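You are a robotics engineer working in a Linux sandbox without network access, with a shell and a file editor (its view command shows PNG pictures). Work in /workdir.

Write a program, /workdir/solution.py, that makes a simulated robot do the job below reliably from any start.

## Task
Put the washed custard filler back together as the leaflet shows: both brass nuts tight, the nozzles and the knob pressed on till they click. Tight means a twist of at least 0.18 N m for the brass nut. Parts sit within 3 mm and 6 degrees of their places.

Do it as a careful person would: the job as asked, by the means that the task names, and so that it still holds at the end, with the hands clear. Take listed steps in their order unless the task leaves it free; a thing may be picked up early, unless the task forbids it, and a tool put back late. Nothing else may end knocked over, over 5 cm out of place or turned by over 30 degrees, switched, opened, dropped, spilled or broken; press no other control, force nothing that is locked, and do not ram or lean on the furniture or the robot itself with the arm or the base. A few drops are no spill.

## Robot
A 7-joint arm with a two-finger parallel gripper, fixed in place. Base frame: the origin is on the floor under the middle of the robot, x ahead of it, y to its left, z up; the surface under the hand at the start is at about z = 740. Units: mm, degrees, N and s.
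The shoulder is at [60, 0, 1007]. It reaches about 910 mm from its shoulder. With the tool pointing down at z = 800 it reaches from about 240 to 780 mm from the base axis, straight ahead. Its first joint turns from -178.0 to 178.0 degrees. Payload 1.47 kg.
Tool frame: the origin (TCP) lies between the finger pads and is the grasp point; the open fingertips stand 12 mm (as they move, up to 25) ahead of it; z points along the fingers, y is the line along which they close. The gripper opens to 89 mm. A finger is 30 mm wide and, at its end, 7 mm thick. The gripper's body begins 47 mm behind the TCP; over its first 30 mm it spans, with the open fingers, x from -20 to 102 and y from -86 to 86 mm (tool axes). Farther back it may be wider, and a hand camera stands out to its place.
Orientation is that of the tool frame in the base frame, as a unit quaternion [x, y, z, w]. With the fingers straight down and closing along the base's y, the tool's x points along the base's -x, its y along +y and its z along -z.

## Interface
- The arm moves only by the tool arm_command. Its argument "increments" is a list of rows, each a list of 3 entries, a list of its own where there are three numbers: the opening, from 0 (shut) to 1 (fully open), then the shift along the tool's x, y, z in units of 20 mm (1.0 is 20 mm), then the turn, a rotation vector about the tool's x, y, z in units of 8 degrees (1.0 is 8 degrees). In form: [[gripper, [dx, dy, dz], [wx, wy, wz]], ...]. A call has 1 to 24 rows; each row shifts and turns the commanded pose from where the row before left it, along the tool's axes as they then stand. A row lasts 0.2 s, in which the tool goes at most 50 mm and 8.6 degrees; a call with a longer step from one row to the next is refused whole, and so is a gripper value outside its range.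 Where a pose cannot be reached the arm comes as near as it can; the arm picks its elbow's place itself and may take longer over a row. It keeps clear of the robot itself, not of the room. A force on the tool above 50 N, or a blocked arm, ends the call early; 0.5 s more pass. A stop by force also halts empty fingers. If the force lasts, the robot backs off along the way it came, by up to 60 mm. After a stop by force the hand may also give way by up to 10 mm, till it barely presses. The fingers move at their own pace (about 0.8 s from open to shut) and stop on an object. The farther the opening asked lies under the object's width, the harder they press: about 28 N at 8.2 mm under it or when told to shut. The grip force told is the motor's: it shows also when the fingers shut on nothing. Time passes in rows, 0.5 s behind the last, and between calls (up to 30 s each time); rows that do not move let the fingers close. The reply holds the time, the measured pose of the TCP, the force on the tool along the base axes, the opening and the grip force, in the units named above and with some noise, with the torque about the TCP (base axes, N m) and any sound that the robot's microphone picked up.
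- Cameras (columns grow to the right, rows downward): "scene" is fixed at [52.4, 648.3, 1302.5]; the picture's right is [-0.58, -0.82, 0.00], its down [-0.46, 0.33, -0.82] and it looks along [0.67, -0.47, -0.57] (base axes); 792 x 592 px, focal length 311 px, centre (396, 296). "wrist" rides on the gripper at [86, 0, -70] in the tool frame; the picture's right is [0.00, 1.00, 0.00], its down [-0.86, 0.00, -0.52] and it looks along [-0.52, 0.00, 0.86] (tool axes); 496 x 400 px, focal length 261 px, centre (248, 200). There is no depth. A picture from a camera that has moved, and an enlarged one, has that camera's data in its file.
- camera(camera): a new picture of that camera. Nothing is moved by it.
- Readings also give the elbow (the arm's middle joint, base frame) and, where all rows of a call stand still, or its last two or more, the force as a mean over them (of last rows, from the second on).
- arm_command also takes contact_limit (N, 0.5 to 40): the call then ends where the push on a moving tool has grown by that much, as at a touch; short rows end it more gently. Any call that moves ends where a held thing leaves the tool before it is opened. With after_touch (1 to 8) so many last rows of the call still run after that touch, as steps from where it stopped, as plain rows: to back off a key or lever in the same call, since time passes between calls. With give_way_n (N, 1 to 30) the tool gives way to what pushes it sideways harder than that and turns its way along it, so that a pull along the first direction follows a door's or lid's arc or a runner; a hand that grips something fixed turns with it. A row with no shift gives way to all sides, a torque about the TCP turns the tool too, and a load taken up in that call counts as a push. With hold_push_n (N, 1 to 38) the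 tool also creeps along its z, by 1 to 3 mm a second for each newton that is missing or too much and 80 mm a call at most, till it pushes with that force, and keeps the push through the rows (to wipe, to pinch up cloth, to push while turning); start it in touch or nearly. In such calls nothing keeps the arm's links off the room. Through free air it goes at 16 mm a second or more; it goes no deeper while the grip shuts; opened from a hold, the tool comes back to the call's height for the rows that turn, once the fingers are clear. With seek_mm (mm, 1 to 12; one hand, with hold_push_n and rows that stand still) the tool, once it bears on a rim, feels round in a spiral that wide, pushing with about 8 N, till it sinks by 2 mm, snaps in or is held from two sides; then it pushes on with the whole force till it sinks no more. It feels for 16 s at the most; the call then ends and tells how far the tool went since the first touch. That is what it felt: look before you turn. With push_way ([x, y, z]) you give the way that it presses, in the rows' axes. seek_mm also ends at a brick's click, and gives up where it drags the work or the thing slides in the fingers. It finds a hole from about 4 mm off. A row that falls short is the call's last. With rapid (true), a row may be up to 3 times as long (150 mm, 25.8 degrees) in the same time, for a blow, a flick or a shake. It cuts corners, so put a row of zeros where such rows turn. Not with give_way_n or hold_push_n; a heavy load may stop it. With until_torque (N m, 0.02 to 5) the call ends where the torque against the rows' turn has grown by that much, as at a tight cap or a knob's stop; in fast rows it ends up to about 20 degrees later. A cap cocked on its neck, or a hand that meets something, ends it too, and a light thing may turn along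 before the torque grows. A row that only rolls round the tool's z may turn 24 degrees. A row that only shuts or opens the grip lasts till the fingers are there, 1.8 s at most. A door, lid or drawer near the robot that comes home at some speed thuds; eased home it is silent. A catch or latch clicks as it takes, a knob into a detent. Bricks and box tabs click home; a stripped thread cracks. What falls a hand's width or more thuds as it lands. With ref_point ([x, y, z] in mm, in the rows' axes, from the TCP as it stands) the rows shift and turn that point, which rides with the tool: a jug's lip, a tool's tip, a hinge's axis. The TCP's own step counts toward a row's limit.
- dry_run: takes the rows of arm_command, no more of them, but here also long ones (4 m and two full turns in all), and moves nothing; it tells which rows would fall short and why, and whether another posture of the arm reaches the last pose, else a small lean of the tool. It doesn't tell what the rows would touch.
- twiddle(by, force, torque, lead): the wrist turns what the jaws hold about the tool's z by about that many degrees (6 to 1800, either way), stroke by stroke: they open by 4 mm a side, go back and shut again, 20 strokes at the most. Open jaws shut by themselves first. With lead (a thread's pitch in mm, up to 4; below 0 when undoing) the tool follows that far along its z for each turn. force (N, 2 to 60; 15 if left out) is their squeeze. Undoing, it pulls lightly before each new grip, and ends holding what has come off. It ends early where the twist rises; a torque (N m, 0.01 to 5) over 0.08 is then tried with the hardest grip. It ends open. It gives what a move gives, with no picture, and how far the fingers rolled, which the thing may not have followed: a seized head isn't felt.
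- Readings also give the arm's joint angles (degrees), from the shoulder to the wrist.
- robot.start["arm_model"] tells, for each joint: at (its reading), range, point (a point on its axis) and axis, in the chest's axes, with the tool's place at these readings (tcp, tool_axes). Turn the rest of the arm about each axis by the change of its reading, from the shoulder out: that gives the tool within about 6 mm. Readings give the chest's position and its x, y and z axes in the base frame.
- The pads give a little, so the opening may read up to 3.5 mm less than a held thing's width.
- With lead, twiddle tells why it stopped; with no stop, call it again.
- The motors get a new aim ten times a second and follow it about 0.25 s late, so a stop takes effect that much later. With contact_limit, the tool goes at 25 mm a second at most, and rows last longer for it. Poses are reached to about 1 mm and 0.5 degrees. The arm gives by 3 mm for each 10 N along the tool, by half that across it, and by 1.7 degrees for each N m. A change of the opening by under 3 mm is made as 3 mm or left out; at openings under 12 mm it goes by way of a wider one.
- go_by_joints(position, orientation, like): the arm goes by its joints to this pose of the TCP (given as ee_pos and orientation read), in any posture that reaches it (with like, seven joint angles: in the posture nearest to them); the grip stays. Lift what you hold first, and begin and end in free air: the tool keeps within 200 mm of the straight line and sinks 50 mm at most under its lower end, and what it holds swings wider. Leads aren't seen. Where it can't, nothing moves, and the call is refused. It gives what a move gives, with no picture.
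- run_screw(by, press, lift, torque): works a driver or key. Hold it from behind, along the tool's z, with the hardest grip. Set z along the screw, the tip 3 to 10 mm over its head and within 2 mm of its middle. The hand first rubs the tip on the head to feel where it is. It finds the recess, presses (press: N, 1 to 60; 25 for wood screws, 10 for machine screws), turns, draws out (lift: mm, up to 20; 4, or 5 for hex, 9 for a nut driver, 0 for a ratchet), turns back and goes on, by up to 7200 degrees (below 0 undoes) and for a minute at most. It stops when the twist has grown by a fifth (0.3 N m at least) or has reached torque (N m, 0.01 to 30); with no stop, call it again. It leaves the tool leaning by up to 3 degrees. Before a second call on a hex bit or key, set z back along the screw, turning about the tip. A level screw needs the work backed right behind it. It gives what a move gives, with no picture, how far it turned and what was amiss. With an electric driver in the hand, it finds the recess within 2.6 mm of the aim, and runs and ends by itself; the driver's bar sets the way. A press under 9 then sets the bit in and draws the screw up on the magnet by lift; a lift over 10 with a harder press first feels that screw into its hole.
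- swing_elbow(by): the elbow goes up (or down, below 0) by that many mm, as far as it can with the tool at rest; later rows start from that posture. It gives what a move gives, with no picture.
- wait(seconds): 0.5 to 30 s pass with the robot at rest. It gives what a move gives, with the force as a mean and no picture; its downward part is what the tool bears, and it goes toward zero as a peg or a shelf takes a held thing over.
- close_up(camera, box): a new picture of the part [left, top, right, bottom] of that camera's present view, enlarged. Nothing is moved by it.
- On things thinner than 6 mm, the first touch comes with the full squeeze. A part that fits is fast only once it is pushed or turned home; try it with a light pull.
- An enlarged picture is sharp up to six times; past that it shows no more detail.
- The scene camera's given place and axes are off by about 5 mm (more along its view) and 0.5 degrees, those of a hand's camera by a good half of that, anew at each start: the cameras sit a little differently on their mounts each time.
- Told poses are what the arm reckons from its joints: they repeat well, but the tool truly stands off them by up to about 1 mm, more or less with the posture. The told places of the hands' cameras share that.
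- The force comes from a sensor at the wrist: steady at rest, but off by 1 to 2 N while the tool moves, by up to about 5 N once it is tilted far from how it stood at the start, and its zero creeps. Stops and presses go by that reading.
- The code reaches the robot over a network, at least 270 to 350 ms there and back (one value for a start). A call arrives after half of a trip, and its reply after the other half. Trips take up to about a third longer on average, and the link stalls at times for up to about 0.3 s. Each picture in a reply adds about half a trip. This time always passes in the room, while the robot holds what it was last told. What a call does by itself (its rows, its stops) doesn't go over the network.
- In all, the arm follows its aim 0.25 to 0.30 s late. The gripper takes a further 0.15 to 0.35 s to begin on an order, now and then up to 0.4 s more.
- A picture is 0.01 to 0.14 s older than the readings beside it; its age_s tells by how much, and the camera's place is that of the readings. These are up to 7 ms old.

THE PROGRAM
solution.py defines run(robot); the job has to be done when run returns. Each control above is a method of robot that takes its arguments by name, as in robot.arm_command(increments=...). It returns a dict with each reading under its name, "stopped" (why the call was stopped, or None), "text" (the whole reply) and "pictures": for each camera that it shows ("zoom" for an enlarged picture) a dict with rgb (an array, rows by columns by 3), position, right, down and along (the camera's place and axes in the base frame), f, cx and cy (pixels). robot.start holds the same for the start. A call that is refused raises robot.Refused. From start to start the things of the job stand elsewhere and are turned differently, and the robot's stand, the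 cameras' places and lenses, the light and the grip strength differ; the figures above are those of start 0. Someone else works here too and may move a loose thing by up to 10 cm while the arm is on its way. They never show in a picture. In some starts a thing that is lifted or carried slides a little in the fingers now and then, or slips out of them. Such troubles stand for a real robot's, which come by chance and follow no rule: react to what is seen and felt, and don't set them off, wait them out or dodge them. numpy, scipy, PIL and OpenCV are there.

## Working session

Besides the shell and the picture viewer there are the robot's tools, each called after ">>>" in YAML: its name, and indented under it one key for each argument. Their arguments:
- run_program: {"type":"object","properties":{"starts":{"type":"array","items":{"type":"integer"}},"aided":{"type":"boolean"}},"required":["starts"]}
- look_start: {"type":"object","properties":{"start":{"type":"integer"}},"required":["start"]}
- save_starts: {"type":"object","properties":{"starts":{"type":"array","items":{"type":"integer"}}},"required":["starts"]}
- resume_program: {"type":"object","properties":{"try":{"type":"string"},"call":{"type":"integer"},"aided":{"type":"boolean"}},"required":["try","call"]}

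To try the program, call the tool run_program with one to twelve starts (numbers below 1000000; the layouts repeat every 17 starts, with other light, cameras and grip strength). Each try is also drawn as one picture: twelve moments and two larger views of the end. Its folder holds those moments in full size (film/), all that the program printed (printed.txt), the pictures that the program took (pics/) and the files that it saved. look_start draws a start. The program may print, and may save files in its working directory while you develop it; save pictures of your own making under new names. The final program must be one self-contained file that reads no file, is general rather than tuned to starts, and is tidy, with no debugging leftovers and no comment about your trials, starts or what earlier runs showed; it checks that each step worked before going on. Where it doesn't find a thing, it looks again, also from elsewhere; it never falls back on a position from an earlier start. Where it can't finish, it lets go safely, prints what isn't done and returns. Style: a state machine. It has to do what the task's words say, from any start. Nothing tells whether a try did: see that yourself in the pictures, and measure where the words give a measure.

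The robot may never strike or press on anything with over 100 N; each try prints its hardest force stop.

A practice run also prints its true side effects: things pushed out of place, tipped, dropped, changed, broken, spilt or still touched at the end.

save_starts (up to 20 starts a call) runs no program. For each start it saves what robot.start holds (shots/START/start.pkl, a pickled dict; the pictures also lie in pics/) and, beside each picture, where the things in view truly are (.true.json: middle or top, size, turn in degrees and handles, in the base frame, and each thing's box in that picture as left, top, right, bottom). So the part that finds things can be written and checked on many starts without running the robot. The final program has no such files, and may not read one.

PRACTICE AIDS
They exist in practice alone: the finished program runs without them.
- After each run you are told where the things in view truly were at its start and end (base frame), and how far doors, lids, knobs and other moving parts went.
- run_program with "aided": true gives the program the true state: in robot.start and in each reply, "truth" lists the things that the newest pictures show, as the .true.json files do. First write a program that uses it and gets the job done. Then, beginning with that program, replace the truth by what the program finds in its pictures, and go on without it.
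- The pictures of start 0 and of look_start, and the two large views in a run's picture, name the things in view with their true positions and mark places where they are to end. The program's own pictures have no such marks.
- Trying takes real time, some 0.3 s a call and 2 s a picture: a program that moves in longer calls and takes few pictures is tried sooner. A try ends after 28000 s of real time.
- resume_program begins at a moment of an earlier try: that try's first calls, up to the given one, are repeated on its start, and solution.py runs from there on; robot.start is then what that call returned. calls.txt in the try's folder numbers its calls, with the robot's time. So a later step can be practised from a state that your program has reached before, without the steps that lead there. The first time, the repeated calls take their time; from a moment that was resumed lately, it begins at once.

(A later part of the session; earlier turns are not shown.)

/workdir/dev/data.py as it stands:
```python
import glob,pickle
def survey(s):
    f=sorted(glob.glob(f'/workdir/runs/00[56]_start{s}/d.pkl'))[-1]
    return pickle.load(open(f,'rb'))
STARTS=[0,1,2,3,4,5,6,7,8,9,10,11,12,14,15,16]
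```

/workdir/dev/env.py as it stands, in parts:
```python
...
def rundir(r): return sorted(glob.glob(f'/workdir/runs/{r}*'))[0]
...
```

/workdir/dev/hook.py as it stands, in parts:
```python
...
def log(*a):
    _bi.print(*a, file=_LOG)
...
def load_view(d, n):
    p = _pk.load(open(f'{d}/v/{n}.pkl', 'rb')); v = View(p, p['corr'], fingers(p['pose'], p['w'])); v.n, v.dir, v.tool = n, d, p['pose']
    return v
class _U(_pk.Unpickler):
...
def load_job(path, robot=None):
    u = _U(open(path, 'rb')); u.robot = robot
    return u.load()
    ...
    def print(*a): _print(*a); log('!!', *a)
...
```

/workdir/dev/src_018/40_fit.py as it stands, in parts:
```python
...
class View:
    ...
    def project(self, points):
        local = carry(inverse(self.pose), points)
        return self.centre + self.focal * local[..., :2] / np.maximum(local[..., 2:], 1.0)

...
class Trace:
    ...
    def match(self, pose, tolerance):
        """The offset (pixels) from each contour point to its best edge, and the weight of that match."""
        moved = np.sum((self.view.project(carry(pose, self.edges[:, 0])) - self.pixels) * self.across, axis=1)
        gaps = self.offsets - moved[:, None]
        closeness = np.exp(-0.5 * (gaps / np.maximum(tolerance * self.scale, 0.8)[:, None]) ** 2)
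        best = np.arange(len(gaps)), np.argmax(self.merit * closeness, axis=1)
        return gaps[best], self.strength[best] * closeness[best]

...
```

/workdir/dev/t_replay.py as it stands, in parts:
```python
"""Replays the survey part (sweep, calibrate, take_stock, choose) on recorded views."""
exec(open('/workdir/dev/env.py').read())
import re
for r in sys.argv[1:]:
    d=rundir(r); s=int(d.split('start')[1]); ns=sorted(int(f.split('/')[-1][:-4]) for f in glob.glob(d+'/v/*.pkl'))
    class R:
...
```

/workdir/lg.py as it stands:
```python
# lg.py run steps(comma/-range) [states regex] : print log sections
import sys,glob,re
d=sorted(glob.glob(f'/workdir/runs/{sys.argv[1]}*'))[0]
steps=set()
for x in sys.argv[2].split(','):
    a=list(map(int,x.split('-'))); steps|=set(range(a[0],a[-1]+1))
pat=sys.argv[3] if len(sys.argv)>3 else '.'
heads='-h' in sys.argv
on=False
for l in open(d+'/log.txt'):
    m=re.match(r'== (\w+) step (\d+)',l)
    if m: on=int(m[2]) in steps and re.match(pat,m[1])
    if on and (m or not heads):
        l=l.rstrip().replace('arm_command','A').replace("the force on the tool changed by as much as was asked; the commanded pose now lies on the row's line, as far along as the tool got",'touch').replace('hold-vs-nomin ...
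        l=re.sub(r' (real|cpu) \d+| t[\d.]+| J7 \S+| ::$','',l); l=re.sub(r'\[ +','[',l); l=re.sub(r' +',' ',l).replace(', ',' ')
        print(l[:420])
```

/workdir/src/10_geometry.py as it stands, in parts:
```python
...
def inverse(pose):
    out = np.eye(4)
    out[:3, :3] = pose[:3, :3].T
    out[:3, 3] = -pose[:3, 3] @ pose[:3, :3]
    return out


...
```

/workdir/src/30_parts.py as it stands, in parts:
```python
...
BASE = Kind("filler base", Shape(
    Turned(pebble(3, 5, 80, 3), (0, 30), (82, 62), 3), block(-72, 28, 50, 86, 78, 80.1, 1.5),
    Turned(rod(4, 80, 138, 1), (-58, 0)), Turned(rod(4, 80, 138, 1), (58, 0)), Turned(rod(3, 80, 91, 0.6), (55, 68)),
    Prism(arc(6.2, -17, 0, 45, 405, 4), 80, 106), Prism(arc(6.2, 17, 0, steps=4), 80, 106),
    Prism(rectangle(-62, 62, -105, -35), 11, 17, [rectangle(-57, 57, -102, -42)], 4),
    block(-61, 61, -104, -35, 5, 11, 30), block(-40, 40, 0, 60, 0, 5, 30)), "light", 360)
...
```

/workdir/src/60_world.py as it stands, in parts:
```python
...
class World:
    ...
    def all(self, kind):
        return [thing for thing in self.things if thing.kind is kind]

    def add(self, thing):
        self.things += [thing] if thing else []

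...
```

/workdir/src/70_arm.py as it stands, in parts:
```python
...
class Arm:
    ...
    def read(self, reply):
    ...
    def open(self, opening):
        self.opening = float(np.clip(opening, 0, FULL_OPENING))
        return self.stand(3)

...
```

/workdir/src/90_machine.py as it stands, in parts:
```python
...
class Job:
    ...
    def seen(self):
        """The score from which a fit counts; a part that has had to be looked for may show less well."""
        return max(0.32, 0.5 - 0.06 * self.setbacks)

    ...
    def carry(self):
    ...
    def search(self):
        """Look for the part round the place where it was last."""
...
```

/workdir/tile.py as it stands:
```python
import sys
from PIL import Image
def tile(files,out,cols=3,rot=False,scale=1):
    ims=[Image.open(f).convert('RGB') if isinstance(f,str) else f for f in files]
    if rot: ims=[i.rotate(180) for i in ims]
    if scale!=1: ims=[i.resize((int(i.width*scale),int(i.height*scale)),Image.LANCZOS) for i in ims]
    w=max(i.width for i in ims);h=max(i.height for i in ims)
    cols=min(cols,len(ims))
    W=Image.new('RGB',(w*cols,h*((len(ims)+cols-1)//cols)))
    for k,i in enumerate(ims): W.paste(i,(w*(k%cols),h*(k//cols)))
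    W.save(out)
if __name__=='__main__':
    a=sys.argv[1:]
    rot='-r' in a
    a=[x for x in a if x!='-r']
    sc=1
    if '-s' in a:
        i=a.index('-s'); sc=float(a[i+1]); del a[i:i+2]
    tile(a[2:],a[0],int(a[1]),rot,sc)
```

View /tmp/a.png

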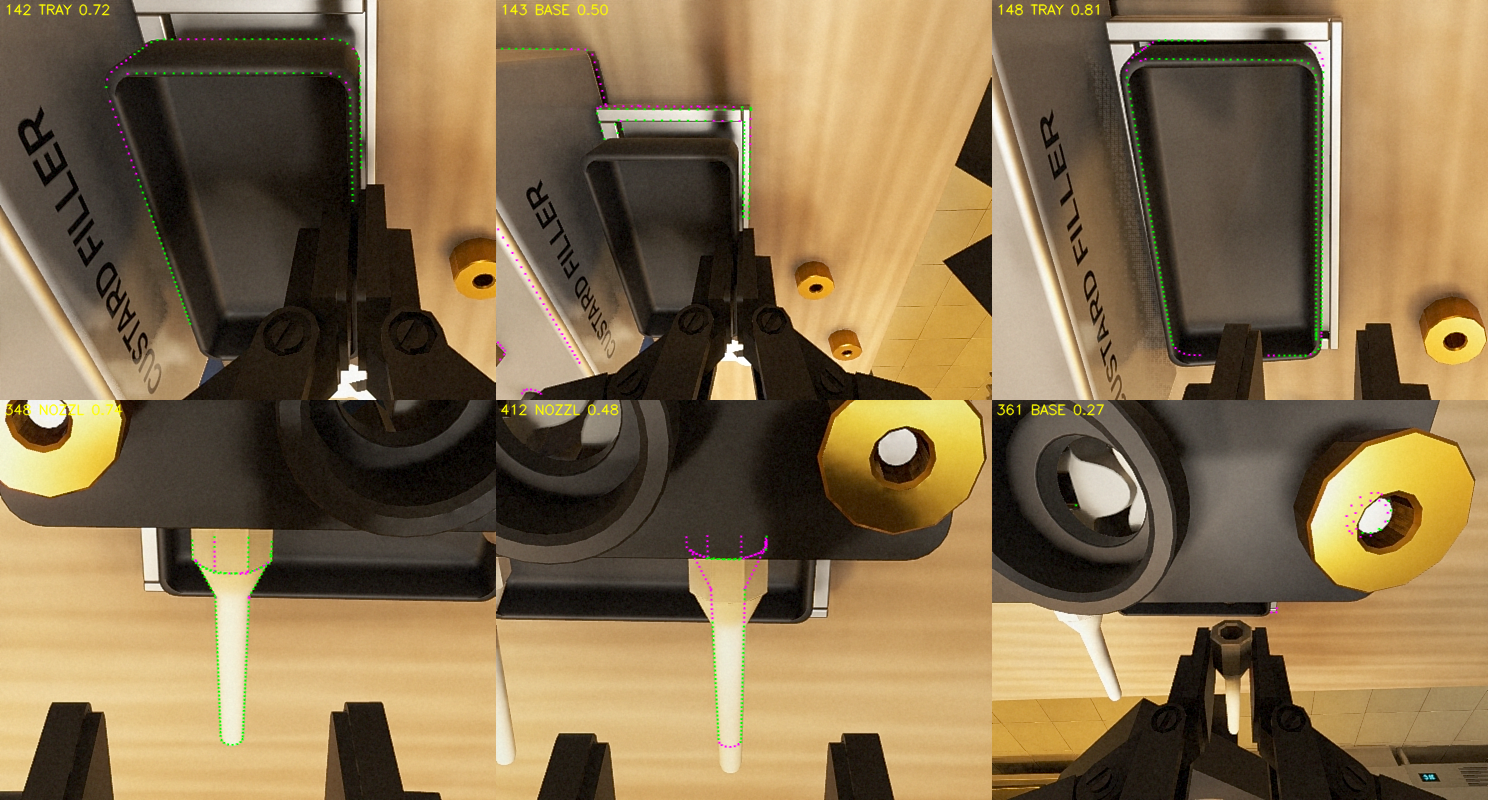

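```bash
cd /workdir && cat > stats.py <<'EOF'
import glob,re,collections,numpy as np,sys
runs=sys.argv[1].split(',')
S=collections.defaultdict(list); B=collections.defaultdict(list); V=collections.defaultdict(list)
arr=lambda s: np.array(s.split(),float)
for f in sorted(glob.glob('/workdir/runs/*/log.txt')):
    if f.split('/')[-2][:3] not in runs: continue
    st=None; yaw=0
    for l in open(f):
        m=re.match(r' +filler base \S+ \[.*\] (\S+)',l)
        if m: yaw=np.radians(float(m[1])); R=np.array([[np.cos(yaw),np.sin(yaw)],[-np.sin(yaw),np.cos(yaw)]])
        m=re.match(r'== (\w+) step (\d+)',l)
        if m:
            prev=st; st=m[1],int(m[2]); seen=set()
            k=re.search(r'to-seat \[(.*?)\]',l)
            if k and prev[0] in('insert','press_on') and st[0]!='recover': S[st[1],prev[0]].append(arr(k[1]))
        m=re.match(r' +fit (\w+) v\[(\d+)\] score (\S+) n(\d+) at \[.*?\] moved \[(.*?)\]',l)
        if m and m[2] not in seen:
            seen.add(m[2])
            if st[0]=='align' and m[1]=='BASE': B[st[1]].append(R@arr(m[5])[:2])
            if st[0]=='verify': V[st[1]].append(np.append(R@arr(m[5])[:2],float(m[3])))
np.set_printoptions(precision=1,suppress=True,linewidth=250)
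for k in sorted(S): a=np.array(S[k]); print('out',k,np.sort(a[:,2]),'side max',np.abs(a[:,:2]).max(0))
for k in sorted(B): a=np.array(B[k]); print('base',k,'mean',a.mean(0),'sd',a.std(0).round(2), '| verify', *( [np.array(V[k]).mean(0)[:2],np.array(V[k]).std(0)[:2],np.sort(np.array(V[k])[:,2]*100).astype(int)] if V[k] else []))
EOF
python3 stats.py 012,015,020
```

```text
out (0, 'insert') [0.3 0.3 0.4 0.5 0.6 0.6 0.6 0.7] side max [0.6 0.8]
out (1, 'insert') [-0.3  0.5  1.1  1.3  1.3  1.9  2.5  2.5] side max [2.5 1.1]
out (2, 'insert') [-1.2  0.7  0.7  0.8  0.8  1.   1.1  1.7] side max [2.2 1.2]
out (3, 'insert') [-0.5 -0.2 -0.1 -0.1 -0.1 -0.1  0.2  0.3] side max [1.1 0.8]
out (4, 'insert') [-0.4 -0.3 -0.1 -0.1  0.1  0.1  0.2  0.3] side max [0.8 0.8]
out (5, 'insert') [-1.   0.4  0.6  0.6  0.6  0.6  0.8  1.2] side max [2.  1.4]
out (6, 'insert') [0.4 0.5 0.8 0.9 1.1 1.3 1.4 1.9] side max [1.9 1.1]
out (7, 'insert') [-0.6  0.1  0.5  0.6  0.7  0.7  0.7  0.8] side max [0.9 0.7]
out (8, 'insert') [7.  7.  7.  7.3 7.4 7.4 7.5] side max [0.6 0.8]
out (9, 'insert') [6.4 6.9 6.9 7.  7.3 7.7 7.9] side max [1.  0.6]
out (10, 'insert') [4.3 4.8 6.7 6.7 6.8 7. ] side max [0.7 1.5]
out (10, 'press_on') [-0.6 -0.3  0.5  1.1  1.8  3. ] side max [0.1 1.7]
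out (11, 'insert') [1.  1.2 1.3 5.  5.3 5.4 6.7 7.3 7.7] side max [0.7 0.8]
out (11, 'press_on') [-0.3  0.1  1.4  1.9  7.7] side max [0.5 0.7]
out (12, 'insert') [-1.1 -0.1  0.2  0.3  0.5  0.9  0.9 36.9] side max [0.3 1.1]
out (13, 'insert') [-1.8 -0.2  0.1  0.5  0.6  1.3  4.9  5.9] side max [0.7 0.8]
out (14, 'insert') [-1.9 -0.6 -0.5 -0.5 -0.4  4.9  5.4  5.5] side max [0.5 0.7]
base 0 mean [-0.  -0.6] sd [0.1 0.3] | verify [0.  0.1] [0.2 0.3] [88 88 89 90 91 91 91 92]
base 1 mean [0.2 0.5] sd [0.4 0.4] | verify [ 0.3 -0.1] [0.6 0.8] [64 67 69 75 77 77 80 81]
base 2 mean [-0.1 -0. ] sd [0.4 0.2] | verify [-0.2 -0.2] [0.4 0.7] [42 45 50 52 53 57 64 64]
base 3 mean [-0.   0.1] sd [0.2 0.2] | verify [-0.  -0.3] [0.3 0.4] [81 81 81 81 83 83 84 84]
base 4 mean [-0.1 -0. ] sd [0.4 0.3] | verify [-0. -0.] [0.5 0.3] [82 82 83 85 86 86 86 87]
base 5 mean [ 0.1 -0.1] sd [0.4 0.1] | verify [ 0.1 -0.2] [0.6 0.4] [74 77 78 79 79 80 81 81]
base 6 mean [-0.   0.1] sd [0.2 0.2] | verify [ 0.  -0.2] [0.5 0.4] [71 76 78 80 80 80 81 82]
base 7 mean [-0.2 -0. ] sd [0.2 0.2] | verify [-0.1 -0. ] [0.5 0.5] [63 65 67 67 68 73 73 76]
base 8 mean [0.3 0.1] sd [0.2 0.2] | verify
base 9 mean [-0.3 -0.2] sd [0.3 0.5] | verify
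base 10 mean [-0.1  0.6] sd [0.2 0.5] | verify [ 0.2 -0.2] [0.2 0.5] [72 74 75 76 76 79]
base 11 mean [ 0.1 -0. ] sd [0.3 0.2] | verify [0.1 0.1] [0.2 1.6] [48 57 61 65 70 77 77 79 80]
base 12 mean [-0.1 -0.1] sd [0.2 0.6] | verify [-0.   0.7] [0.6 0.7] [14 19 72 73 75 78 79 87]
base 13 mean [0.1 0.1] sd [0.5 0.4] | verify [0.3 0.1] [0.7 0.3] [ 0 19 40 45 48 51 75 79]
base 14 mean [-0.2 -0. ] sd [0.2 0.3] | verify [-0.2  0.1] [0.4 0.4] [ 0 74 76 79 80 82 82 82]
```

```bash
cd /workdir && cat > /tmp/t.py <<'EOF'
exec(open('/workdir/dev/env.py').read())
ims=[]
for r in ('020_start40',):
    d=rundir(r); f=sorted(glob.glob(d+'/s/*_approach.pkl'),key=lambda f:int(f.split('/')[-1].split('_')[0]))[0]; job=load_job(f); B=job.world.all(BASE)[0]
    ns=sorted(int(f.split('/')[-1][:-4]) for f in glob.glob(d+'/v/*.pkl'))[12:16]
    for n in ns:
        v=load_view(d,n); v.pose=v.told@job.arm.correction
        c=0.2; x,y=np.meshgrid(np.arange(-75,75,c),np.arange(-25,-115,-c)); P=carry(B.pose,np.stack([x,y,0*x+17],-1))
        im=(255*(cv2.remap(v.rgb,v.project(P).astype('f4'),None,cv2.INTER_CUBIC).clip(0,255)/255)**0.8).astype('u1').copy()
        for yy in (-35,-42,-102,-105):
            for xx in range(-70,71,20): cv2.circle(im,(int((xx+75)/c),int((-25-yy)/c)),1,(255,0,0),-1)
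        for xx in (-62,-57,57,62):
            for yy in range(-110,-30,15): cv2.circle(im,(int((xx+75)/c),int((-25-yy)/c)),1,(255,0,0),-1)
        cv2.putText(im,str(carry(inverse(B.pose),v.eye).round()),(5,15),0,0.5,(0,255,0))
        ims.append(Image.fromarray(im))
tile(ims,'/tmp/a.png',2)
EOF
export OMP_NUM_THREADS=1; python3 /tmp/t.py
```

```text
(no output)
```

View /tmp/a.png

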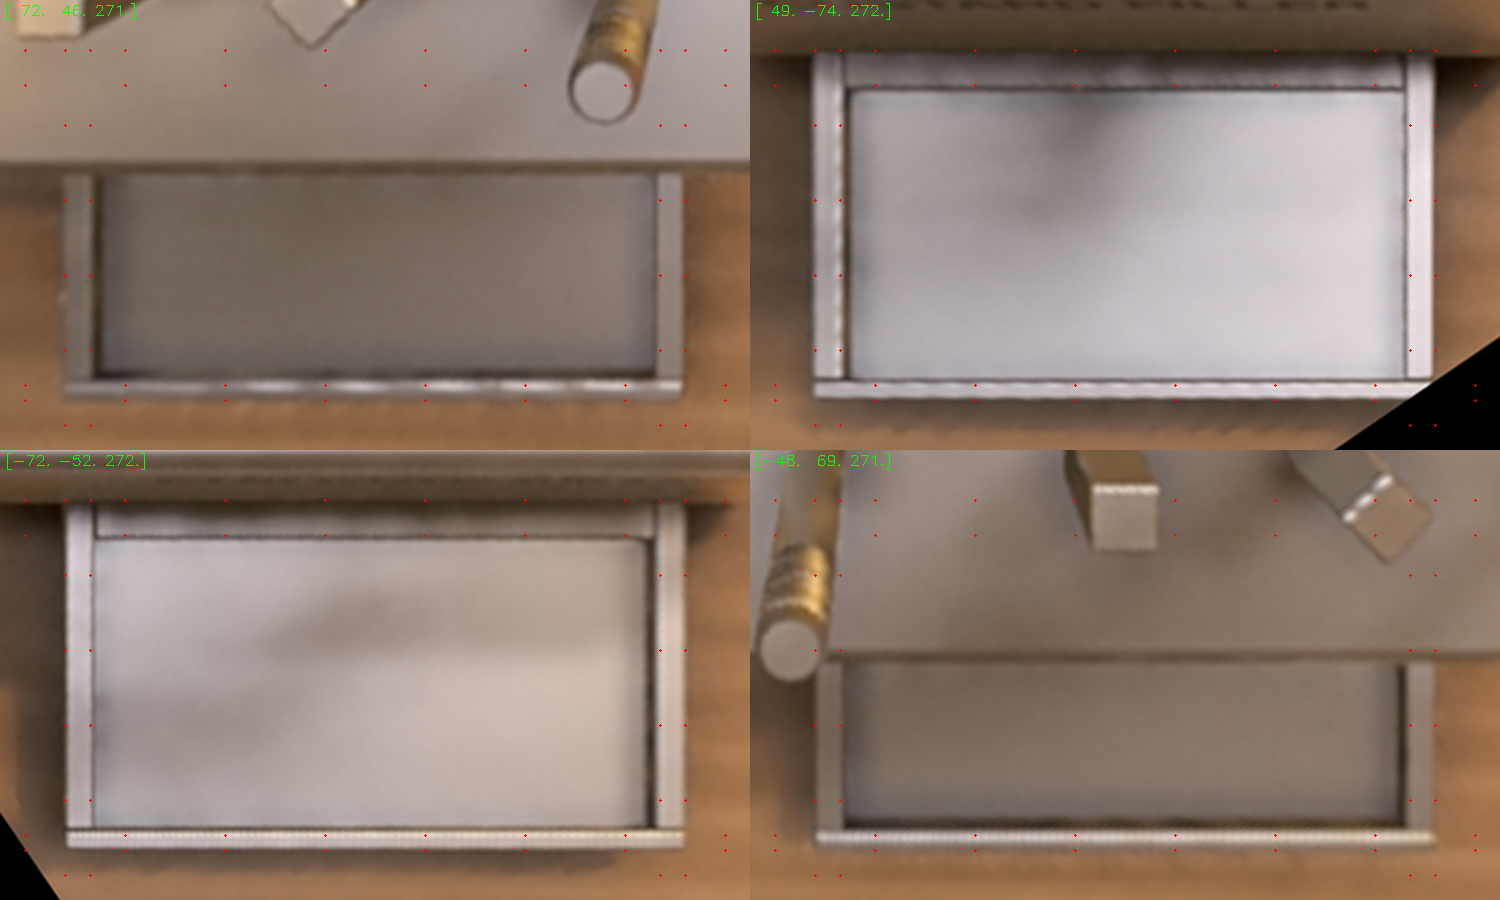

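```bash
cd /workdir && for r in 011_start1 011_start11 011_start15 011_start6 012_start13 012_start19 012_start25 012_start32 015_start23 015_start25 015_start26 015_start32 020_start26 020_start40 020_start42 020_start50; do echo $r; python3 lg.py $r 1 'insert|release' | grep -v "w20.0" | sed 's/step 1 drip tray call//' | cut -c1-170; done 2>/dev/null
```

```text
011_start1
011_start11
011_start15
011_start6
012_start13
012_start19
012_start25
012_start32
015_start23
== insert  67 H [0.66 -0.57 0.21] [-0. -0.25 -0.52] to-seat [-0.05 -0.32 9.69] [-0.05 0.08 -0.08]
 #68 A[3] {cl: 6} p[538.6 341.3 784.0] F[0.1 -0.5 0.6] T[0.07 0.0 0.02] w2.8 g24.7 :: row 3: touch
== release  68 H [0.66 -0.57 0.21] [-0. -0.25 -0.52] to-seat [0.36 0.05 1.89] [-0.05 0.08 -0.08]
015_start25
== insert  69 H [-0.74 0.17 -0.78] [0.59 0.11 0.1 ] to-seat [-0.66 -0.42 10.25] [0.09 -0.15 -0.06]
 #70 A[3] {cl: 6} p[468.8 421.5 784.7] F[0.2 0.6 0.3] T[-0.05 -0.02 0.0] w2.9 g20.8 :: row 3: touch
== release  70 H [-0.74 0.17 -0.78] [0.59 0.11 0.1 ] to-seat [0.23 0.16 1.31] [0.2 -0.11 -0.06]
015_start26
== insert  70 H [-1.37 0.52 0.07] [0.17 -0.45 -0.15] to-seat [0.13 0.21 9.89] [0.23 0.03 0.33]
 #71 A[3] {cl: 6} p[388.6 278.1 784.1] F[0.5 0.0 0.2] T[-0.03 -0.01 0.01] w2.8 g21.9 :: row 3: touch
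== release  71 H [-1.37 0.52 0.07] [0.17 -0.45 -0.15] to-seat [0.45 -0.49 1.11] [0.18 0.14 0.33]
015_start32
== insert  68 H [-1.49 -0.01 0.25] [-0.12 0.21 -0.06] to-seat [0.21 0.07 9.67] [-0.09 -0.26 -0.04]
 #69 A[3] {cl: 6} p[341.1 234.5 792.0] F[0.2 -0.4 0.3] T[0.02 0.07 0.04] w2.7 g19.3 :: row 2: touch
 #70 A[3] {cl: 6} p[341.4 234.7 791.6] F[-0.1 0.0 0.3] T[0.04 0.01 0.01] w2.7 g19.2 :: row 3: touch
 #71 A[6] {'hold_push_n': 9 'push_way': [0.0 0.0 1.0] 'seek_mm': 2} p[342.5 232.4 786.0] F[-0.72 -1.22 6.17] T[-0.03 0.08 0.01] w2.7 g19.3 :: the tool went since the firs
== release  71 H [-1.49 -0.01 0.25] [-0.12 0.21 -0.06] to-seat [2.54 0.01 2.47] [0.1 -0.43 0.07]
 #72 A[3] p[342.6 232.6 786.0] F[0.26 -0.08 0.06] T[0.01 0.02 0.02] w20.1 g0.0
 #73 A[4] p[342.5 232.2 866.4] F[-0.3 0.3 -0.2] T[-0.06 -0.06 0.0] w20.1 g0.0
020_start26
== insert  144 H [-0.53 0.39 0.62] [0.05 0.36 -0.1 ] to-seat [0.09 -0.43 9.47] [-0.18 0.1 -0.25]
 #145 A[3] {cl: 6} p[391.1 277.7 785.6] F[-0.6 -0.2 2.5] T[0.1 -0.08 0.04] w3.6 g22.6 :: row 3: touch
== release  145 H [-0.53 0.39 0.62] [0.05 0.36 -0.1 ] to-seat [-0.43 -1.15 2.53] [-0.75 -0.02 -0.35]
020_start40
== insert  89 H [0.9 -0.11 -0.04] [0.36 -0.58 0.27] to-seat [-0.2 0.6 9.67] [0.08 0.04 -0.12]
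 #90 A[3] {cl: 6} p[538.9 341.1 789.6] F[0.4 -0.4 -0.6] T[0.02 0.01 0.0] w2.9 g25.4 :: row 3: touch
 #91 A[3] {cl: 6} p[539.1 340.7 783.9] F[-0.4 -0.5 3.4] T[0.11 0.13 0.01] w2.9 g24.5
== release  91 H [0.9 -0.11 -0.04] [0.36 -0.58 0.27] to-seat [0.35 0.43 1.3 ] [-0.22 0.16 -0.12]
 #92 A[3] p[539.2 340.7 784.0] F[0.2 0.02 -0.11] T[-0.01 0.02 -0.01] w19.9 g0.0
 #93 A[4] p[538.1 341.8 861.4] F[-0.1 0.3 -0.6] T[-0.03 -0.01 0.0] w19.9 g0.0
020_start42
== insert  173 H [0.83 -0.52 0.18] [-0.04 0.8 -0.03] to-seat [-0.38 -0.05 9.82] [-0.15 0.12 0.35]
 #174 A[3] {cl: 6} p[465.0 424.9 788.7] F[-0.1 0.0 -0.4] T[0.02 -0.03 -0.01] w3.0 g24.9 :: row 3: touch
 #175 A[2] {cl: 6} p[465.6 424.2 789.2] F[-0.1 -0.2 -0.4] T[0.04 -0.03 0.0] w3.0 g25.1 :: row 2: touch
 #176 A[6] {'hold_push_n': 9 'push_way': [0.01 0.0 1.0] 'seek_mm': 2} p[465.2 424.9 783.5] F[0.6 -0.46 7.39] T[-0.06 -0.02 0.32] w3.3 g24.8 :: the tool went since the fir
== release  176 H [0.83 -0.52 0.18] [-0.04 0.8 -0.03] to-seat [0.27 1.05 -0.31] [0.06 -2.59 -1.15]
020_start50
== insert  126 H [-0.97 0.3 -0.53] [0.18 0.41 0.02] to-seat [-0.24 -0.09 10.42] [-0.24 0.18 0.04]
 #127 A[3] {cl: 6} p[273.5 317.6 789.9] F[-0.3 0.0 -0.4] T[-0.01 -0.03 0.01] w2.9 g25.1 :: row 3: touch
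 #128 A[3] {cl: 6} p[273.7 318.6 787.7] F[-0.8 0.3 -0.3] T[-0.05 -0.1 0.0] w2.9 g25.2 :: row 3: touch
 #129 A[2] {cl: 6} p[273.6 318.4 787.3] F[-0.3 0.1 0.5] T[-0.08 -0.08 -0.01] w2.9 g24.8 :: row 2: touch
 #130 A[6] {'hold_push_n': 9 'push_way': [0.01 -0.0 1.0] 'seek_mm': 2} p[273.4 318.6 783.6] F[-0.26 -0.08 7.69] T[-0.11 -0.1 0.03] w2.9 g24.7 :: the tool went since the f
== release  130 H [-0.97 0.3 -0.53] [0.18 0.41 0.02] to-seat [1.29 -0.32 0.54] [0.3 -3.05 -0.95]
```

```bash
cd /workdir; grep -n -B7 -A3 "sweep: " runs/020_start42/log.txt | head -60 | sed 's/F\[.*J7/J/' | cut -c1-330
```

```text
66-   #83 t140.4 arm_command[5]  p[137.3, 361.8, 1069.7] J 110,-45,-24,142,-25,58,20,140,-156,1248 :: 
67-   #86 t143.2 arm_command[5]  p[-23.3, 360.2, 1069.7] J 126,-43,-17,143,-18,56,14,168,-123,1256 :: 
68-   dry would fall short: row 3, 4, 5 (row 3: the arm would meet the robot's body; short by 20.0 mm and 3.0 degrees; no clear posture reaches the last pose from here; it does with the tool turned by [-12.0, -9.0, 0.0] degrees about the base axes)
69-   #89 t145.3 go_by_joints[0] {'position': [-23.44, 360.19, 1129.67], 'orientation': [0.61, 0.77, 0.13, -0.16], 'like': [118.15, -28.6, -11.53, 128.47, -11.87, 60.53, 9.6]} p[-23.8, 360.1, 1129.6] J 115,-40,-8,133,-8,63,7,129,-132,1265 :: 
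70-   #90 t146.8 go_by_joints[0] {'position': [-23.44, 360.19, 1129.67], 'orientation': [0.61, 0.77, 0.13, -0.16], 'like': [110.6, -14.3, -5.77, 114.23, -5.93, 65.27, 4.8]} p[-23.5, 360.2, 1129.7] J 98,-40,3,133,3,63,-2,79,-146,1266 :: 
71-   #91 t148.0 go_by_joints[0] {'position': [-23.44, 360.19, 1129.67], 'orientation': [0.61, 0.77, 0.13, -0.16], 'like': [103.04, 0.0, 0.0, 100.0, 0.0, 70.0, 0.0]} p[-23.3, 360.2, 1130.0] J 100,-40,2,133,2,63,-1,84,-145,1266 :: 
72-   #92 t150.4 arm_command[7]  p[-117.3, 324.0, 1129.8] J 158,-45,-25,131,-26,69,22,230,-46,1247 :: out of reach, approached as far as the arm can: row 3 (row 3: the arm would meet the robot's body; short by 20.0 mm and 3.0 degrees)
73:!! dose knob, sweep: the arm fell short
74-== recover step 0 dose knob call 92 t150.4 real 225 cpu 37 
75-   #93 t151.4 arm_command[1]  p[-117.1, 323.9, 1129.8] J 158,-45,-25,131,-26,69,22,230,-46,1247 :: 
76-== sweep step 0 dose knob call 93 t151.4 real 227 cpu 37 
77-   dry would fall short: row 1, 2, 3, 4, 5, 6, 7, 8 (row 1: the arm would meet the robot's body; short by 37.0 mm and 4.0 degrees; another posture of the arm reaches the last pose)
78:!! dose knob, sweep: it found no way there; nothing moved
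79-== recover step 0 dose knob call 94 t151.4 real 228 cpu 37 
80-   #95 t153.3 arm_command[1]  p[-117.1, 324.0, 1129.8] J 158,-45,-25,131,-26,69,22,230,-46,1247 :: 
81-== sweep step 0 dose knob call 95 t153.3 real 229 cpu 37 
--
604-   #426 t716.5 arm_command[6]  p[137.0, 362.3, 1069.1] J -56,50,148,141,-36,64,29,193,-147,1229 :: 
605-   #429 t719.6 arm_command[6]  p[-23.4, 360.5, 1069.6] J -40,47,153,142,-29,60,24,213,-99,1242 :: 
606-   dry would fall short: row 3, 4, 5 (row 3: the arm would meet the robot's body; short by 20.0 mm and 3.0 degrees; no clear posture reaches the last pose from here; it does with the tool turned by [-8.0, 11.0, 6.0] degrees about the base axes)
607-   #432 t721.8 go_by_joints[0] {'position': [-23.22, 360.91, 1129.41], 'orientation': [0.61, 0.76, 0.13, -0.16], 'like': [7.39, 31.07, 102.07, 127.93, -19.13, 63.0, 15.94]} p[-23.0, 360.4, 1129.3] J -37,46,154,132,-27,69,23,215,-88,1245 :: 
608-   #433 t727.3 go_by_joints[0] {'position': [-23.22, 360.91, 1129.41], 'orientation': [0.61, 0.76, 0.13, -0.16], 'like': [55.19, 15.53, 51.03, 113.97, -9.57, 66.5, 8.17]} p[-23.3, 360.8, 1129.2] J 98,-40,3,133,3,62,-2,79,-146,1266 :: 
609-   #434 t728.5 go_by_joints[0] {'position': [-23.22, 360.91, 1129.41], 'orientation': [0.61, 0.76, 0.13, -0.16], 'like': [102.98, 0.0, 0.0, 100.0, 0.0, 70.0, 0.41]} p[-23.2, 360.8, 1129.2] J 100,-40,2,133,2,62,-1,84,-144,1266 :: 
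610-   #435 t730.9 arm_command[7]  p[-117.4, 324.4, 1128.9] J 156,-45,-24,132,-25,68,21,225,-52,1249 :: out of reach, approached as far as the arm can: row 3 (row 3: the arm would meet the robot's body; short by 20.0 mm and 3.0 degrees)
611:!! hopper, sweep: the arm fell short
612-== recover step 12 hopper call 435 t730.9 real 1348 cpu 79 
613-   #436 t732.0 arm_command[1]  p[-117.1, 324.7, 1129.1] J 156,-45,-24,132,-25,68,21,225,-52,1249 :: 
614-== sweep step 12 hopper call 436 t732.0 real 1349 cpu 79 
615-   dry would fall short: row 1, 2, 3, 4, 5, 6, 7, 8 (row 1: the arm would meet the robot's body; short by 37.0 mm and 4.0 degrees; another posture of the arm reaches the last pose)
616:!! hopper, sweep: it found no way there; nothing moved
617-== recover step 12 hopper call 437 t732.0 real 1350 cpu 79 
618-   #438 t734.0 arm_command[1]  p[-117.1, 324.7, 1129.1] J 156,-45,-24,132,-25,68,21,225,-52,1249 :: 
619-== sweep step 12 hopper call 438 t734.0 real 1351 cpu 79 
```

```bash
cd /workdir && python3 lg.py 020_start42 12 '(?!search|scour|sweep|take_stock)' | cut -c1-250
```

```text
== choose step 12 hopper call 396
!! hopper choose: it is not to be seen
== recover step 12 hopper call 396
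 #397 A[1] p[413.6 403.5 938.3] F[0.03 -0.1 -0.14] T[0.05 -0.03 0.01] w31.4 g0.1
== recover step 12 hopper call 435
 #436 A[1] p[-117.1 324.7 1129.1] F[0.17 -0.39 -0.18] T[0.09 0.01 0.0] w88.8 g0.1
== recover step 12 hopper call 437
 #438 A[1] p[-117.1 324.7 1129.1] F[0.15 -0.39 -0.16] T[0.09 0.0 0.0] w88.8 g0.0
== choose step 12 hopper call 481
== approach step 12 hopper call 481
 #483 A[8] p[690.8 302.1 885.3] F[0.2 -0.4 -0.6] T[0.09 0.01 0.0] w45.9 g0.0
 fit HOPPER v[484] score 0.72 n220 at [744.05 339.09 791.81] moved [0.06 -0.21 -0.01] [-0.01 0.02 0.05]
 fit HOPPER v[484] score 0.72 n220 at [744.01 339.09 791.74] moved [0.01 -0.21 0.1 ] [0.19 0.15 0.03]
 fit HOPPER v[484] score 0.72 n220 at [744.01 339.09 791.74] moved [0.01 -0.21 0.1 ] [0.18 0.15 0.03]
 #485 A[3] p[695.7 305.7 831.0] F[0.2 -0.4 -0.4] T[0.09 0.0 0.01] w45.9 g0.1
== pick step 12 hopper call 485
 fit HOPPER v[486] score 0.76 n200 at [743.88 339. 791.94] moved [-0.17 -0.09 0.11] [-0.02 0.04 -0.05]
 fit HOPPER v[486] score 0.77 n199 at [743.88 338.97 792.02] moved [-0.17 -0.12 0.21] [-0.49 -0.05 -0.06]
 fit HOPPER v[486] score 0.76 n200 at [743.9 338.99 792.02] moved [-0.15 -0.1 0.2 ] [-0.31 -0. -0.05]
 #487 A[6] {cl: 5} p[692.6 312.2 807.4] F[0.3 -0.3 -0.3] T[0.07 0.02 0.0] w45.9 g0.1
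 #488 A[3] p[692.6 312.0 807.2] F[0.43 -0.37 -0.3] T[0.09 0.03 -0.02] w32.9 g28.1
== lift step 12 hopper call 488 H [-0.15 0. -0.15] [0. 0. 0.] to-seat [-15.35 58.19 59.93] [86.74 23.49 -0.1 ]
 #489 A[1] p[692.7 312.2 813.4] F[0.0 -0.1 -2.0] T[0.05 0.11 0.03] w32.9 g27.8
 fit HOPPER v[490] score 0.16 n114 at [744.88 339.12 798.18] moved [1.03 0.46 -0.14] [0.21 -0.47 -0.4 ]
 fit HOPPER v[490] score 0.82 n164 at [744.27 339.71 795.29] moved [0.43 1.05 -3.03] [-1.5 2.7 0.33]
== carry step 12 hopper call 490 H [1.59 -0.53 -0.09] [-0.27 -3.05 0.47] to-seat [-8.99 59.18 60.07] [87.76 21.37 -2.69]
== set_down step 12 hopper call 490 H [1.59 -0.53 -0.09] [-0.27 -3.05 0.47] to-seat [-8.99 59.18 60.07] [87.76 21.37 -2.69]
 #492 A[16] p[715.4 391.8 812.9] F[0.4 -0.7 -2.3] T[0.14 0.04 -0.01] w32.6 g28.0
 #493 A[2] {cl: 6} p[715.5 393.4 807.8] F[0.5 1.3 1.6] T[-0.06 -0.16 0.07] w32.6 g28.0
 #494 A[3] p[715.6 392.4 806.1] F[0.19 0.24 0.33] T[0.05 -0.01 -0.01] w45.9 g0.4
 #495 A[4] p[709.0 390.4 885.7] F[0.2 -0.1 -0.8] T[0.05 -0.03 0.0] w45.9 g0.2
== choose step 12 hopper call 495
== approach step 12 hopper call 495
 #497 A[13] p[790.6 269.7 904.1] F[0.6 0.2 -0.8] T[0.13 0.01 0.08] w21.8 g0.1
 fit HOPPER v[498] score 0.80 n598 at [752.68 345.99 792.56] moved [8.41 6.28 0.73] [0.01 0.01 1.18]
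 fit HOPPER v[498] score 0.80 n597 at [752.73 345.9 792.68] moved [8.45 6.2 0.85] [0.66 -1.21 1.19]
 fit HOPPER v[498] score 0.80 n597 at [752.73 345.9 792.68] moved [8.45 6.19 0.86] [0.4 -0.66 1.19]
 #499 A[3] p[801.0 275.8 851.4] F[1.0 -0.7 1.8] T[0.2 0.05 0.09] w22.6 g0.0
== pick step 12 hopper call 499
 fit HOPPER v[500] score 0.66 n501 at [756.95 347.88 791.66] moved [4.27 1.89 -0.17] [0.03 0. -0.03]
 fit HOPPER v[500] score 0.68 n495 at [756.99 347.85 791.7 ] moved [4.31 1.86 -0.86] [0.25 -0.5 -0.06]
 fit HOPPER v[500] score 0.69 n490 at [756.93 347.89 791.63] moved [4.25 1.9 -0.93] [0.26 -0.62 -0.02]
 #501 A[6] {cl: 5} p[802.3 286.5 843.1] F[0.5 -0.3 -0.6] T[0.11 0.0 0.06] w21.8 g0.1 :: out of reach approached as far as the arm can: row 4 (row 4: the arm is stretched; short by 6.0 mm and 0.0 degrees)
!! hopper pick: the fingers met something
== recover step 12 hopper call 501
 #502 A[1] p[802.3 286.6 843.0] F[0.51 -0.26 -0.66] T[0.12 0.0 0.06] w21.8 g0.2
 #503 A[3] p[802.3 286.5 843.0] F[0.52 -0.26 -0.67] T[0.11 0.0 0.06] w21.8 g0.0
 #504 A[4] p[794.3 262.8 909.9] F[0.6 0.0 -0.8] T[0.14 0.01 0.07] w21.8 g0.1
== choose step 12 hopper call 510
== approach step 12 hopper call 510
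 #512 A[17] p[701.9 391.9 870.6] F[0.6 -0.2 -0.9] T[0.11 -0.06 0.02] w45.9 g0.1
 fit HOPPER v[513] score 0.65 n326 at [758.82 355.45 792.32] moved [-0.3 -0.04 0.49] [-0.04 -0.03 0.33]
 fit HOPPER v[513] score 0.66 n323 at [758.63 355.55 792.51] moved [-0.5 0.07 -0.32] [-0.44 0.6 0.35]
 fit HOPPER v[513] score 0.66 n323 at [758.63 355.55 792.51] moved [-0.49 0.06 -0.32] [-0.44 0.6 0.35]
 #514 A[3] p[709.6 383.9 844.7] F[0.7 0.3 -0.8] T[0.07 -0.08 -0.01] w45.9 g0.0 :: the wrist leant on something up to 36 N | stops so far: 1 | row 3: the arm was blocked (hand on something outside); the commanded pose is now the measured one
!! hopper approach: the arm was stopped
== recover step 12 hopper call 514
 #515 A[1] p[709.4 384.1 844.8] F[0.69 -0.19 -0.95] T[0.1 -0.07 0.04] w45.9 g0.1 :: the wrist leant on something up to 4 N | stops so far: 1
 #516 A[3] p[709.4 384.2 844.8] F[0.69 -0.2 -0.94] T[0.1 -0.07 0.03] w45.9 g0.0 :: the wrist leant on something up to 5 N | stops so far: 1
 #517 A[4] p[689.0 375.0 911.8] F[0.5 -0.3 -1.0] T[0.11 -0.1 0.04] w45.9 g0.2 :: the wrist leant on something up to 7 N | stops so far: 1
== choose step 12 hopper call 523
== approach step 12 hopper call 523
 #525 A[15] p[703.8 392.5 872.3] F[0.7 -0.1 -0.9] T[0.1 -0.06 0.02] w46.2 g0.1 :: stops so far: 1
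 fit HOPPER v[526] score 0.62 n326 at [758.9 355.27 792.46] moved [-0.16 0.11 0.62] [-0.03 -0.03 0.29]
 fit HOPPER v[526] score 0.64 n327 at [758.68 355.37 792.68] moved [-0.38 0.21 -0.19] [0.16 -0.42 0.27]
 fit HOPPER v[526] score 0.64 n327 at [758.68 355.37 792.68] moved [-0.38 0.21 -0.19] [0.15 -0.41 0.26]
 #527 A[3] p[703.5 390.1 837.3] F[0.7 -0.2 -0.9] T[0.11 -0.06 0.06] w46.2 g0.1 :: the wrist leant on something up to 18 N | stops so far: 2 | row 3: the arm was blocked; the commanded pose is now the measured one
!! hopper approach: the arm was stopped
== recover step 12 hopper call 527
 #528 A[1] p[703.5 390.7 838.0] F[0.69 -0.21 -0.88] T[0.11 -0.07 0.05] w46.2 g0.0 :: stops so far: 2
 #529 A[3] p[703.6 390.7 838.0] F[0.66 -0.22 -0.89] T[0.11 -0.07 0.06] w46.2 g0.1 :: stops so far: 2
 #530 A[4] p[685.1 381.0 905.9] F[0.5 -0.2 -0.8] T[0.09 -0.07 0.03] w46.2 g0.0 :: stops so far: 2
== choose step 12 hopper call 536
== approach step 12 hopper call 536
 #538 A[15] p[705.5 393.8 874.3] F[0.5 -0.2 -0.8] T[0.08 -0.05 0.03] w45.9 g0.1 :: stops so far: 2
 fit HOPPER v[539] score 0.59 n329 at [758.88 355.27 792.26] moved [-0.2 -0.07 0.44] [-0.02 -0.01 0.26]
 fit HOPPER v[539] score 0.60 n330 at [758.76 355.42 792.54] moved [-0.33 0.07 -0.67] [0.17 -0.3 0.11]
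 fit HOPPER v[539] score 0.60 n330 at [758.76 355.42 792.54] moved [-0.33 0.08 -0.66] [0.21 -0.38 0.1 ]
 #540 A[3] p[707.7 395.0 822.2] F[0.4 -0.3 -0.9] T[0.11 -0.07 0.03] w45.9 g0.0 :: stops so far: 2
== pick step 12 hopper call 540
 fit HOPPER v[541] score 0.50 n192 at [758.89 354.99 792.21] moved [0.01 -0.28 0.39] [0.06 0.03 -0.05]
 fit HOPPER v[541] score 0.53 n191 at [758.99 355.25 792.55] moved [0.11 -0.02 0.29] [-0. 0.7 -0.26]
 fit HOPPER v[541] score 0.53 n191 at [758.99 355.24 792.55] moved [0.11 -0.03 0.29] [0. 0.68 -0.26]
 #542 A[7] {cl: 5} p[722.9 401.9 803.1] F[0.1 -0.2 -0.8] T[0.09 -0.09 0.0] w45.9 g0.1 :: stops so far: 2
 #543 A[3] p[722.8 401.8 803.4] F[0.08 -0.31 -0.74] T[0.13 -0.05 -0.01] w32.6 g27.7 :: stops so far: 2
== lift step 12 hopper call 543 H [-0.07 0. -0.1 ] [0. 0. 0.] to-seat [-14.71 26.53 8.45] [26.37 15.04 0.14]
 #544 A[1] p[723.3 401.5 809.0] F[0.2 -0.5 -2.8] T[0.18 0.02 0.01] w32.6 g27.5 :: stops so far: 2
 fit HOPPER v[545] score 0.54 n109 at [759.18 355.4 797.72] moved [-0.36 0.49 0.02] [0.59 0.29 0.85]
 fit HOPPER v[545] score 0.59 n109 at [758.62 356.51 797.79] moved [-0.92 1.6 0.09] [1.08 0.51 1.62]
 fit HOPPER v[545 546] score 0.17 n399 at [780.84 378.08 767.8 ] moved [-1.78 1.7 0.39] [1.23 0.56 2.49]
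 fit HOPPER v[545 546] score 0.19 n469 at [785.36 372.14 766.91] moved [0.42 1.92 -1.19] [-0.42 -0.44 3.12]
 fit HOPPER v[545 546] score 0.20 n397 at [788.34 378.16 762.14] moved [1.74 0.47 -1.12] [0.28 0.02 1.95]
== carry step 12 hopper call 546 H [0.22 -0.23 -1.26] [0. 1.06 -0.13] to-seat [-9.42 30.36 8.64] [27.55 14.72 -0.32]
== set_down step 12 hopper call 546 H [0.22 -0.23 -1.26] [0. 1.06 -0.13] to-seat [-9.42 30.36 8.64] [27.55 14.72 -0.32]
 #548 A[7] p[751.8 413.8 807.5] F[0.1 -0.3 -3.6] T[0.22 -0.09 0.0] w32.6 g28.0 :: stops so far: 2
 #549 A[2] {cl: 6} p[751.0 415.0 804.3] F[1.2 1.5 2.1] T[-0.29 -0.2 0.12] w32.6 g27.6 :: stops so far: 2
 #550 A[3] p[751.1 414.9 804.1] F[0.33 -0.3 -1.06] T[0.07 -0.07 0.02] w45.9 g0.0 :: stops so far: 2
 #551 A[4] p[733.8 414.1 873.4] F[0.3 -0.2 -0.7] T[0.06 -0.07 0.0] w45.9 g0.0 :: stops so far: 2
== choose step 12 hopper call 551
== approach step 12 hopper call 551
 #553 A[13] p[706.2 271.2 872.5] F[0.4 -0.5 -0.7] T[0.14 -0.01 0.04] w21.8 g0.1 :: stops so far: 2
 fit HOPPER v[554] score 0.67 n455 at [762.55 356.48 791.94] moved [3.37 1.08 0.13] [0.11 -0.01 1.89]
 fit HOPPER v[554] score 0.67 n456 at [762.52 356.47 792.04] moved [3.34 1.07 0.23] [0.15 -0.35 1.91]
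 fit HOPPER v[554] score 0.66 n454 at [762.52 356.46 792.07] moved [3.35 1.07 0.25] [0.13 -1.35 1.89]
 #555 A[3] p[712.7 270.3 816.8] F[0.2 -0.4 -0.6] T[0.13 -0.02 0.02] w21.8 g0.1 :: stops so far: 2
== pick step 12 hopper call 555
 fit HOPPER v[556] score 0.79 n420 at [764.17 358.69 791.8 ] moved [1.62 2.21 -0.01] [0.08 0.01 0.26]
 fit HOPPER v[556] score 0.79 n419 at [764.16 358.69 791.82] moved [1.62 2.21 -0.12] [-0.03 -0.34 0.26]
 fit HOPPER v[556] score 0.79 n419 at [764.16 358.69 791.82] moved [1.62 2.21 -0.12] [-0.03 -0.34 0.26]
 #557 A[7] {cl: 5} p[714.8 294.2 803.3] F[0.2 -0.5 -0.8] T[0.16 -0.03 0.03] w21.8 g0.1 :: stops so far: 2
 #558 A[3] p[714.6 294.0 802.8] F[0.05 -0.14 -0.68] T[0.1 0.06 0.07] w6.7 g27.7 :: stops so far: 2
== lift step 12 hopper call 558 H [-0.55 0. 0.04] [0. 0. 0.] to-seat [334.36 -152.69 -68.73] [60.56 -67.61 18.85]
 #559 A[4] p[714.1 294.0 842.4] F[0.2 -0.2 -3.4] T[-0.04 0.12 0.02] w7.0 g27.9 :: stops so far: 2
 fit HOPPER v[560] score 0.42 n325 at [763.25 360.02 832.51] moved [-0.43 0.42 1.05] [-1.49 1.11 -1.58]
 fit HOPPER v[560] score 0.82 n309 at [763.14 358.45 832.88] moved [-0.54 -1.15 1.42] [-3.63 1.43 -1.55]
== carry step 12 hopper call 560 H [5.73 -1.93 -2.64] [-0.54 -3.63 2.05] to-seat [333.69 -152.85 -31.39] [58.03 -64.64 17.29]
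 #562 A[24] p[371.2 379.6 1021.4] F[0.0 -0.6 -2.5] T[0.18 0.05 0.0] w6.7 g27.6 :: stops so far: 2
 #563 A[1] p[371.1 379.9 1020.9] F[-0.3 -0.6 -2.6] T[0.18 0.0 0.0] w6.7 g27.6 :: stops so far: 2
== align step 12 hopper call 563 H [5.73 -1.93 -2.64] [-0.54 -3.63 2.05] to-seat [0.38 -0.08 33.31] [-0.12 -0.2 -0.11]
 fit HOPPER v[564] score 0.83 n309 at [404.49 345.43 956.01] moved [-0.41 0.21 -0.27] [-0.06 0.61 0.35]
 fit HOPPER v[564] score 0.83 n312 at [404.48 345.41 955.99] moved [-0.42 0.19 -0.29] [-0.06 0.61 0.63]
 fit BASE v[565] score 0.54 n126 at [408.35 349.75 809.32] moved [0.62 0.63 -0.1 ] [-0.01 -0.04 -0.06]
 fit BASE v[565] score 0.51 n128 at [408.56 350.07 809.4 ] moved [0.84 0.96 -0.01] [0.03 -0.1 -0.02]
 fit COVER v[566] score 0.64 n359 at [405.36 345.85 866.46] moved [-0.09 -0.29 0.11] [0.01 -0.03 0.21]
 fit COVER v[566] score 0.64 n358 at [405.36 345.84 866.42] moved [-0.1 -0.3 0.07] [0.03 -0.12 0.25]
 #567 A[3] {cl: 12} p[371.1 379.6 1007.4] F[-0.3 -0.6 -2.6] T[0.16 0.0 0.0] w6.7 g28.3 :: stops so far: 2
== insert step 12 hopper call 567 H [5.79 -1.95 -2.7 ] [-0.33 -4.06 1.53] to-seat [-0.35 0.08 19.62] [0.1 0.1 0.08]
 #568 A[6] {cl: 6} p[371.0 380.0 988.1] F[-0.7 0.3 0.0] T[0.2 -0.05 0.03] w6.7 g27.8 :: stops so far: 2
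== release step 12 hopper call 568 H [5.79 -1.95 -2.7 ] [-0.33 -4.06 1.53] to-seat [0.06 0.58 0.35] [0.11 -0.01 0.09]
 #569 A[3] p[370.9 379.0 987.2] F[-0.46 -0.14 0.31] T[0.06 -0.08 0.0] w22.6 g0.1 :: stops so far: 2
 #570 A[4] p[378.7 388.2 1064.1] F[-0.2 -0.4 0.4] T[0.08 -0.08 0.01] w22.6 g0.1 :: stops so far: 2
== verify step 12 hopper call 570
 fit HOPPER v[571] score 0.87 n507 at [404.83 345.54 922.84] moved [-0.76 -0.56 0.38] [0.27 -0.28 0.52]
 fit HOPPER v[571] score 0.88 n505 at [404.86 345.61 922.9 ] moved [-0.72 -0.5 0.44] [0.3 -0.32 0.54]
== next_step step 12 hopper call 571
```

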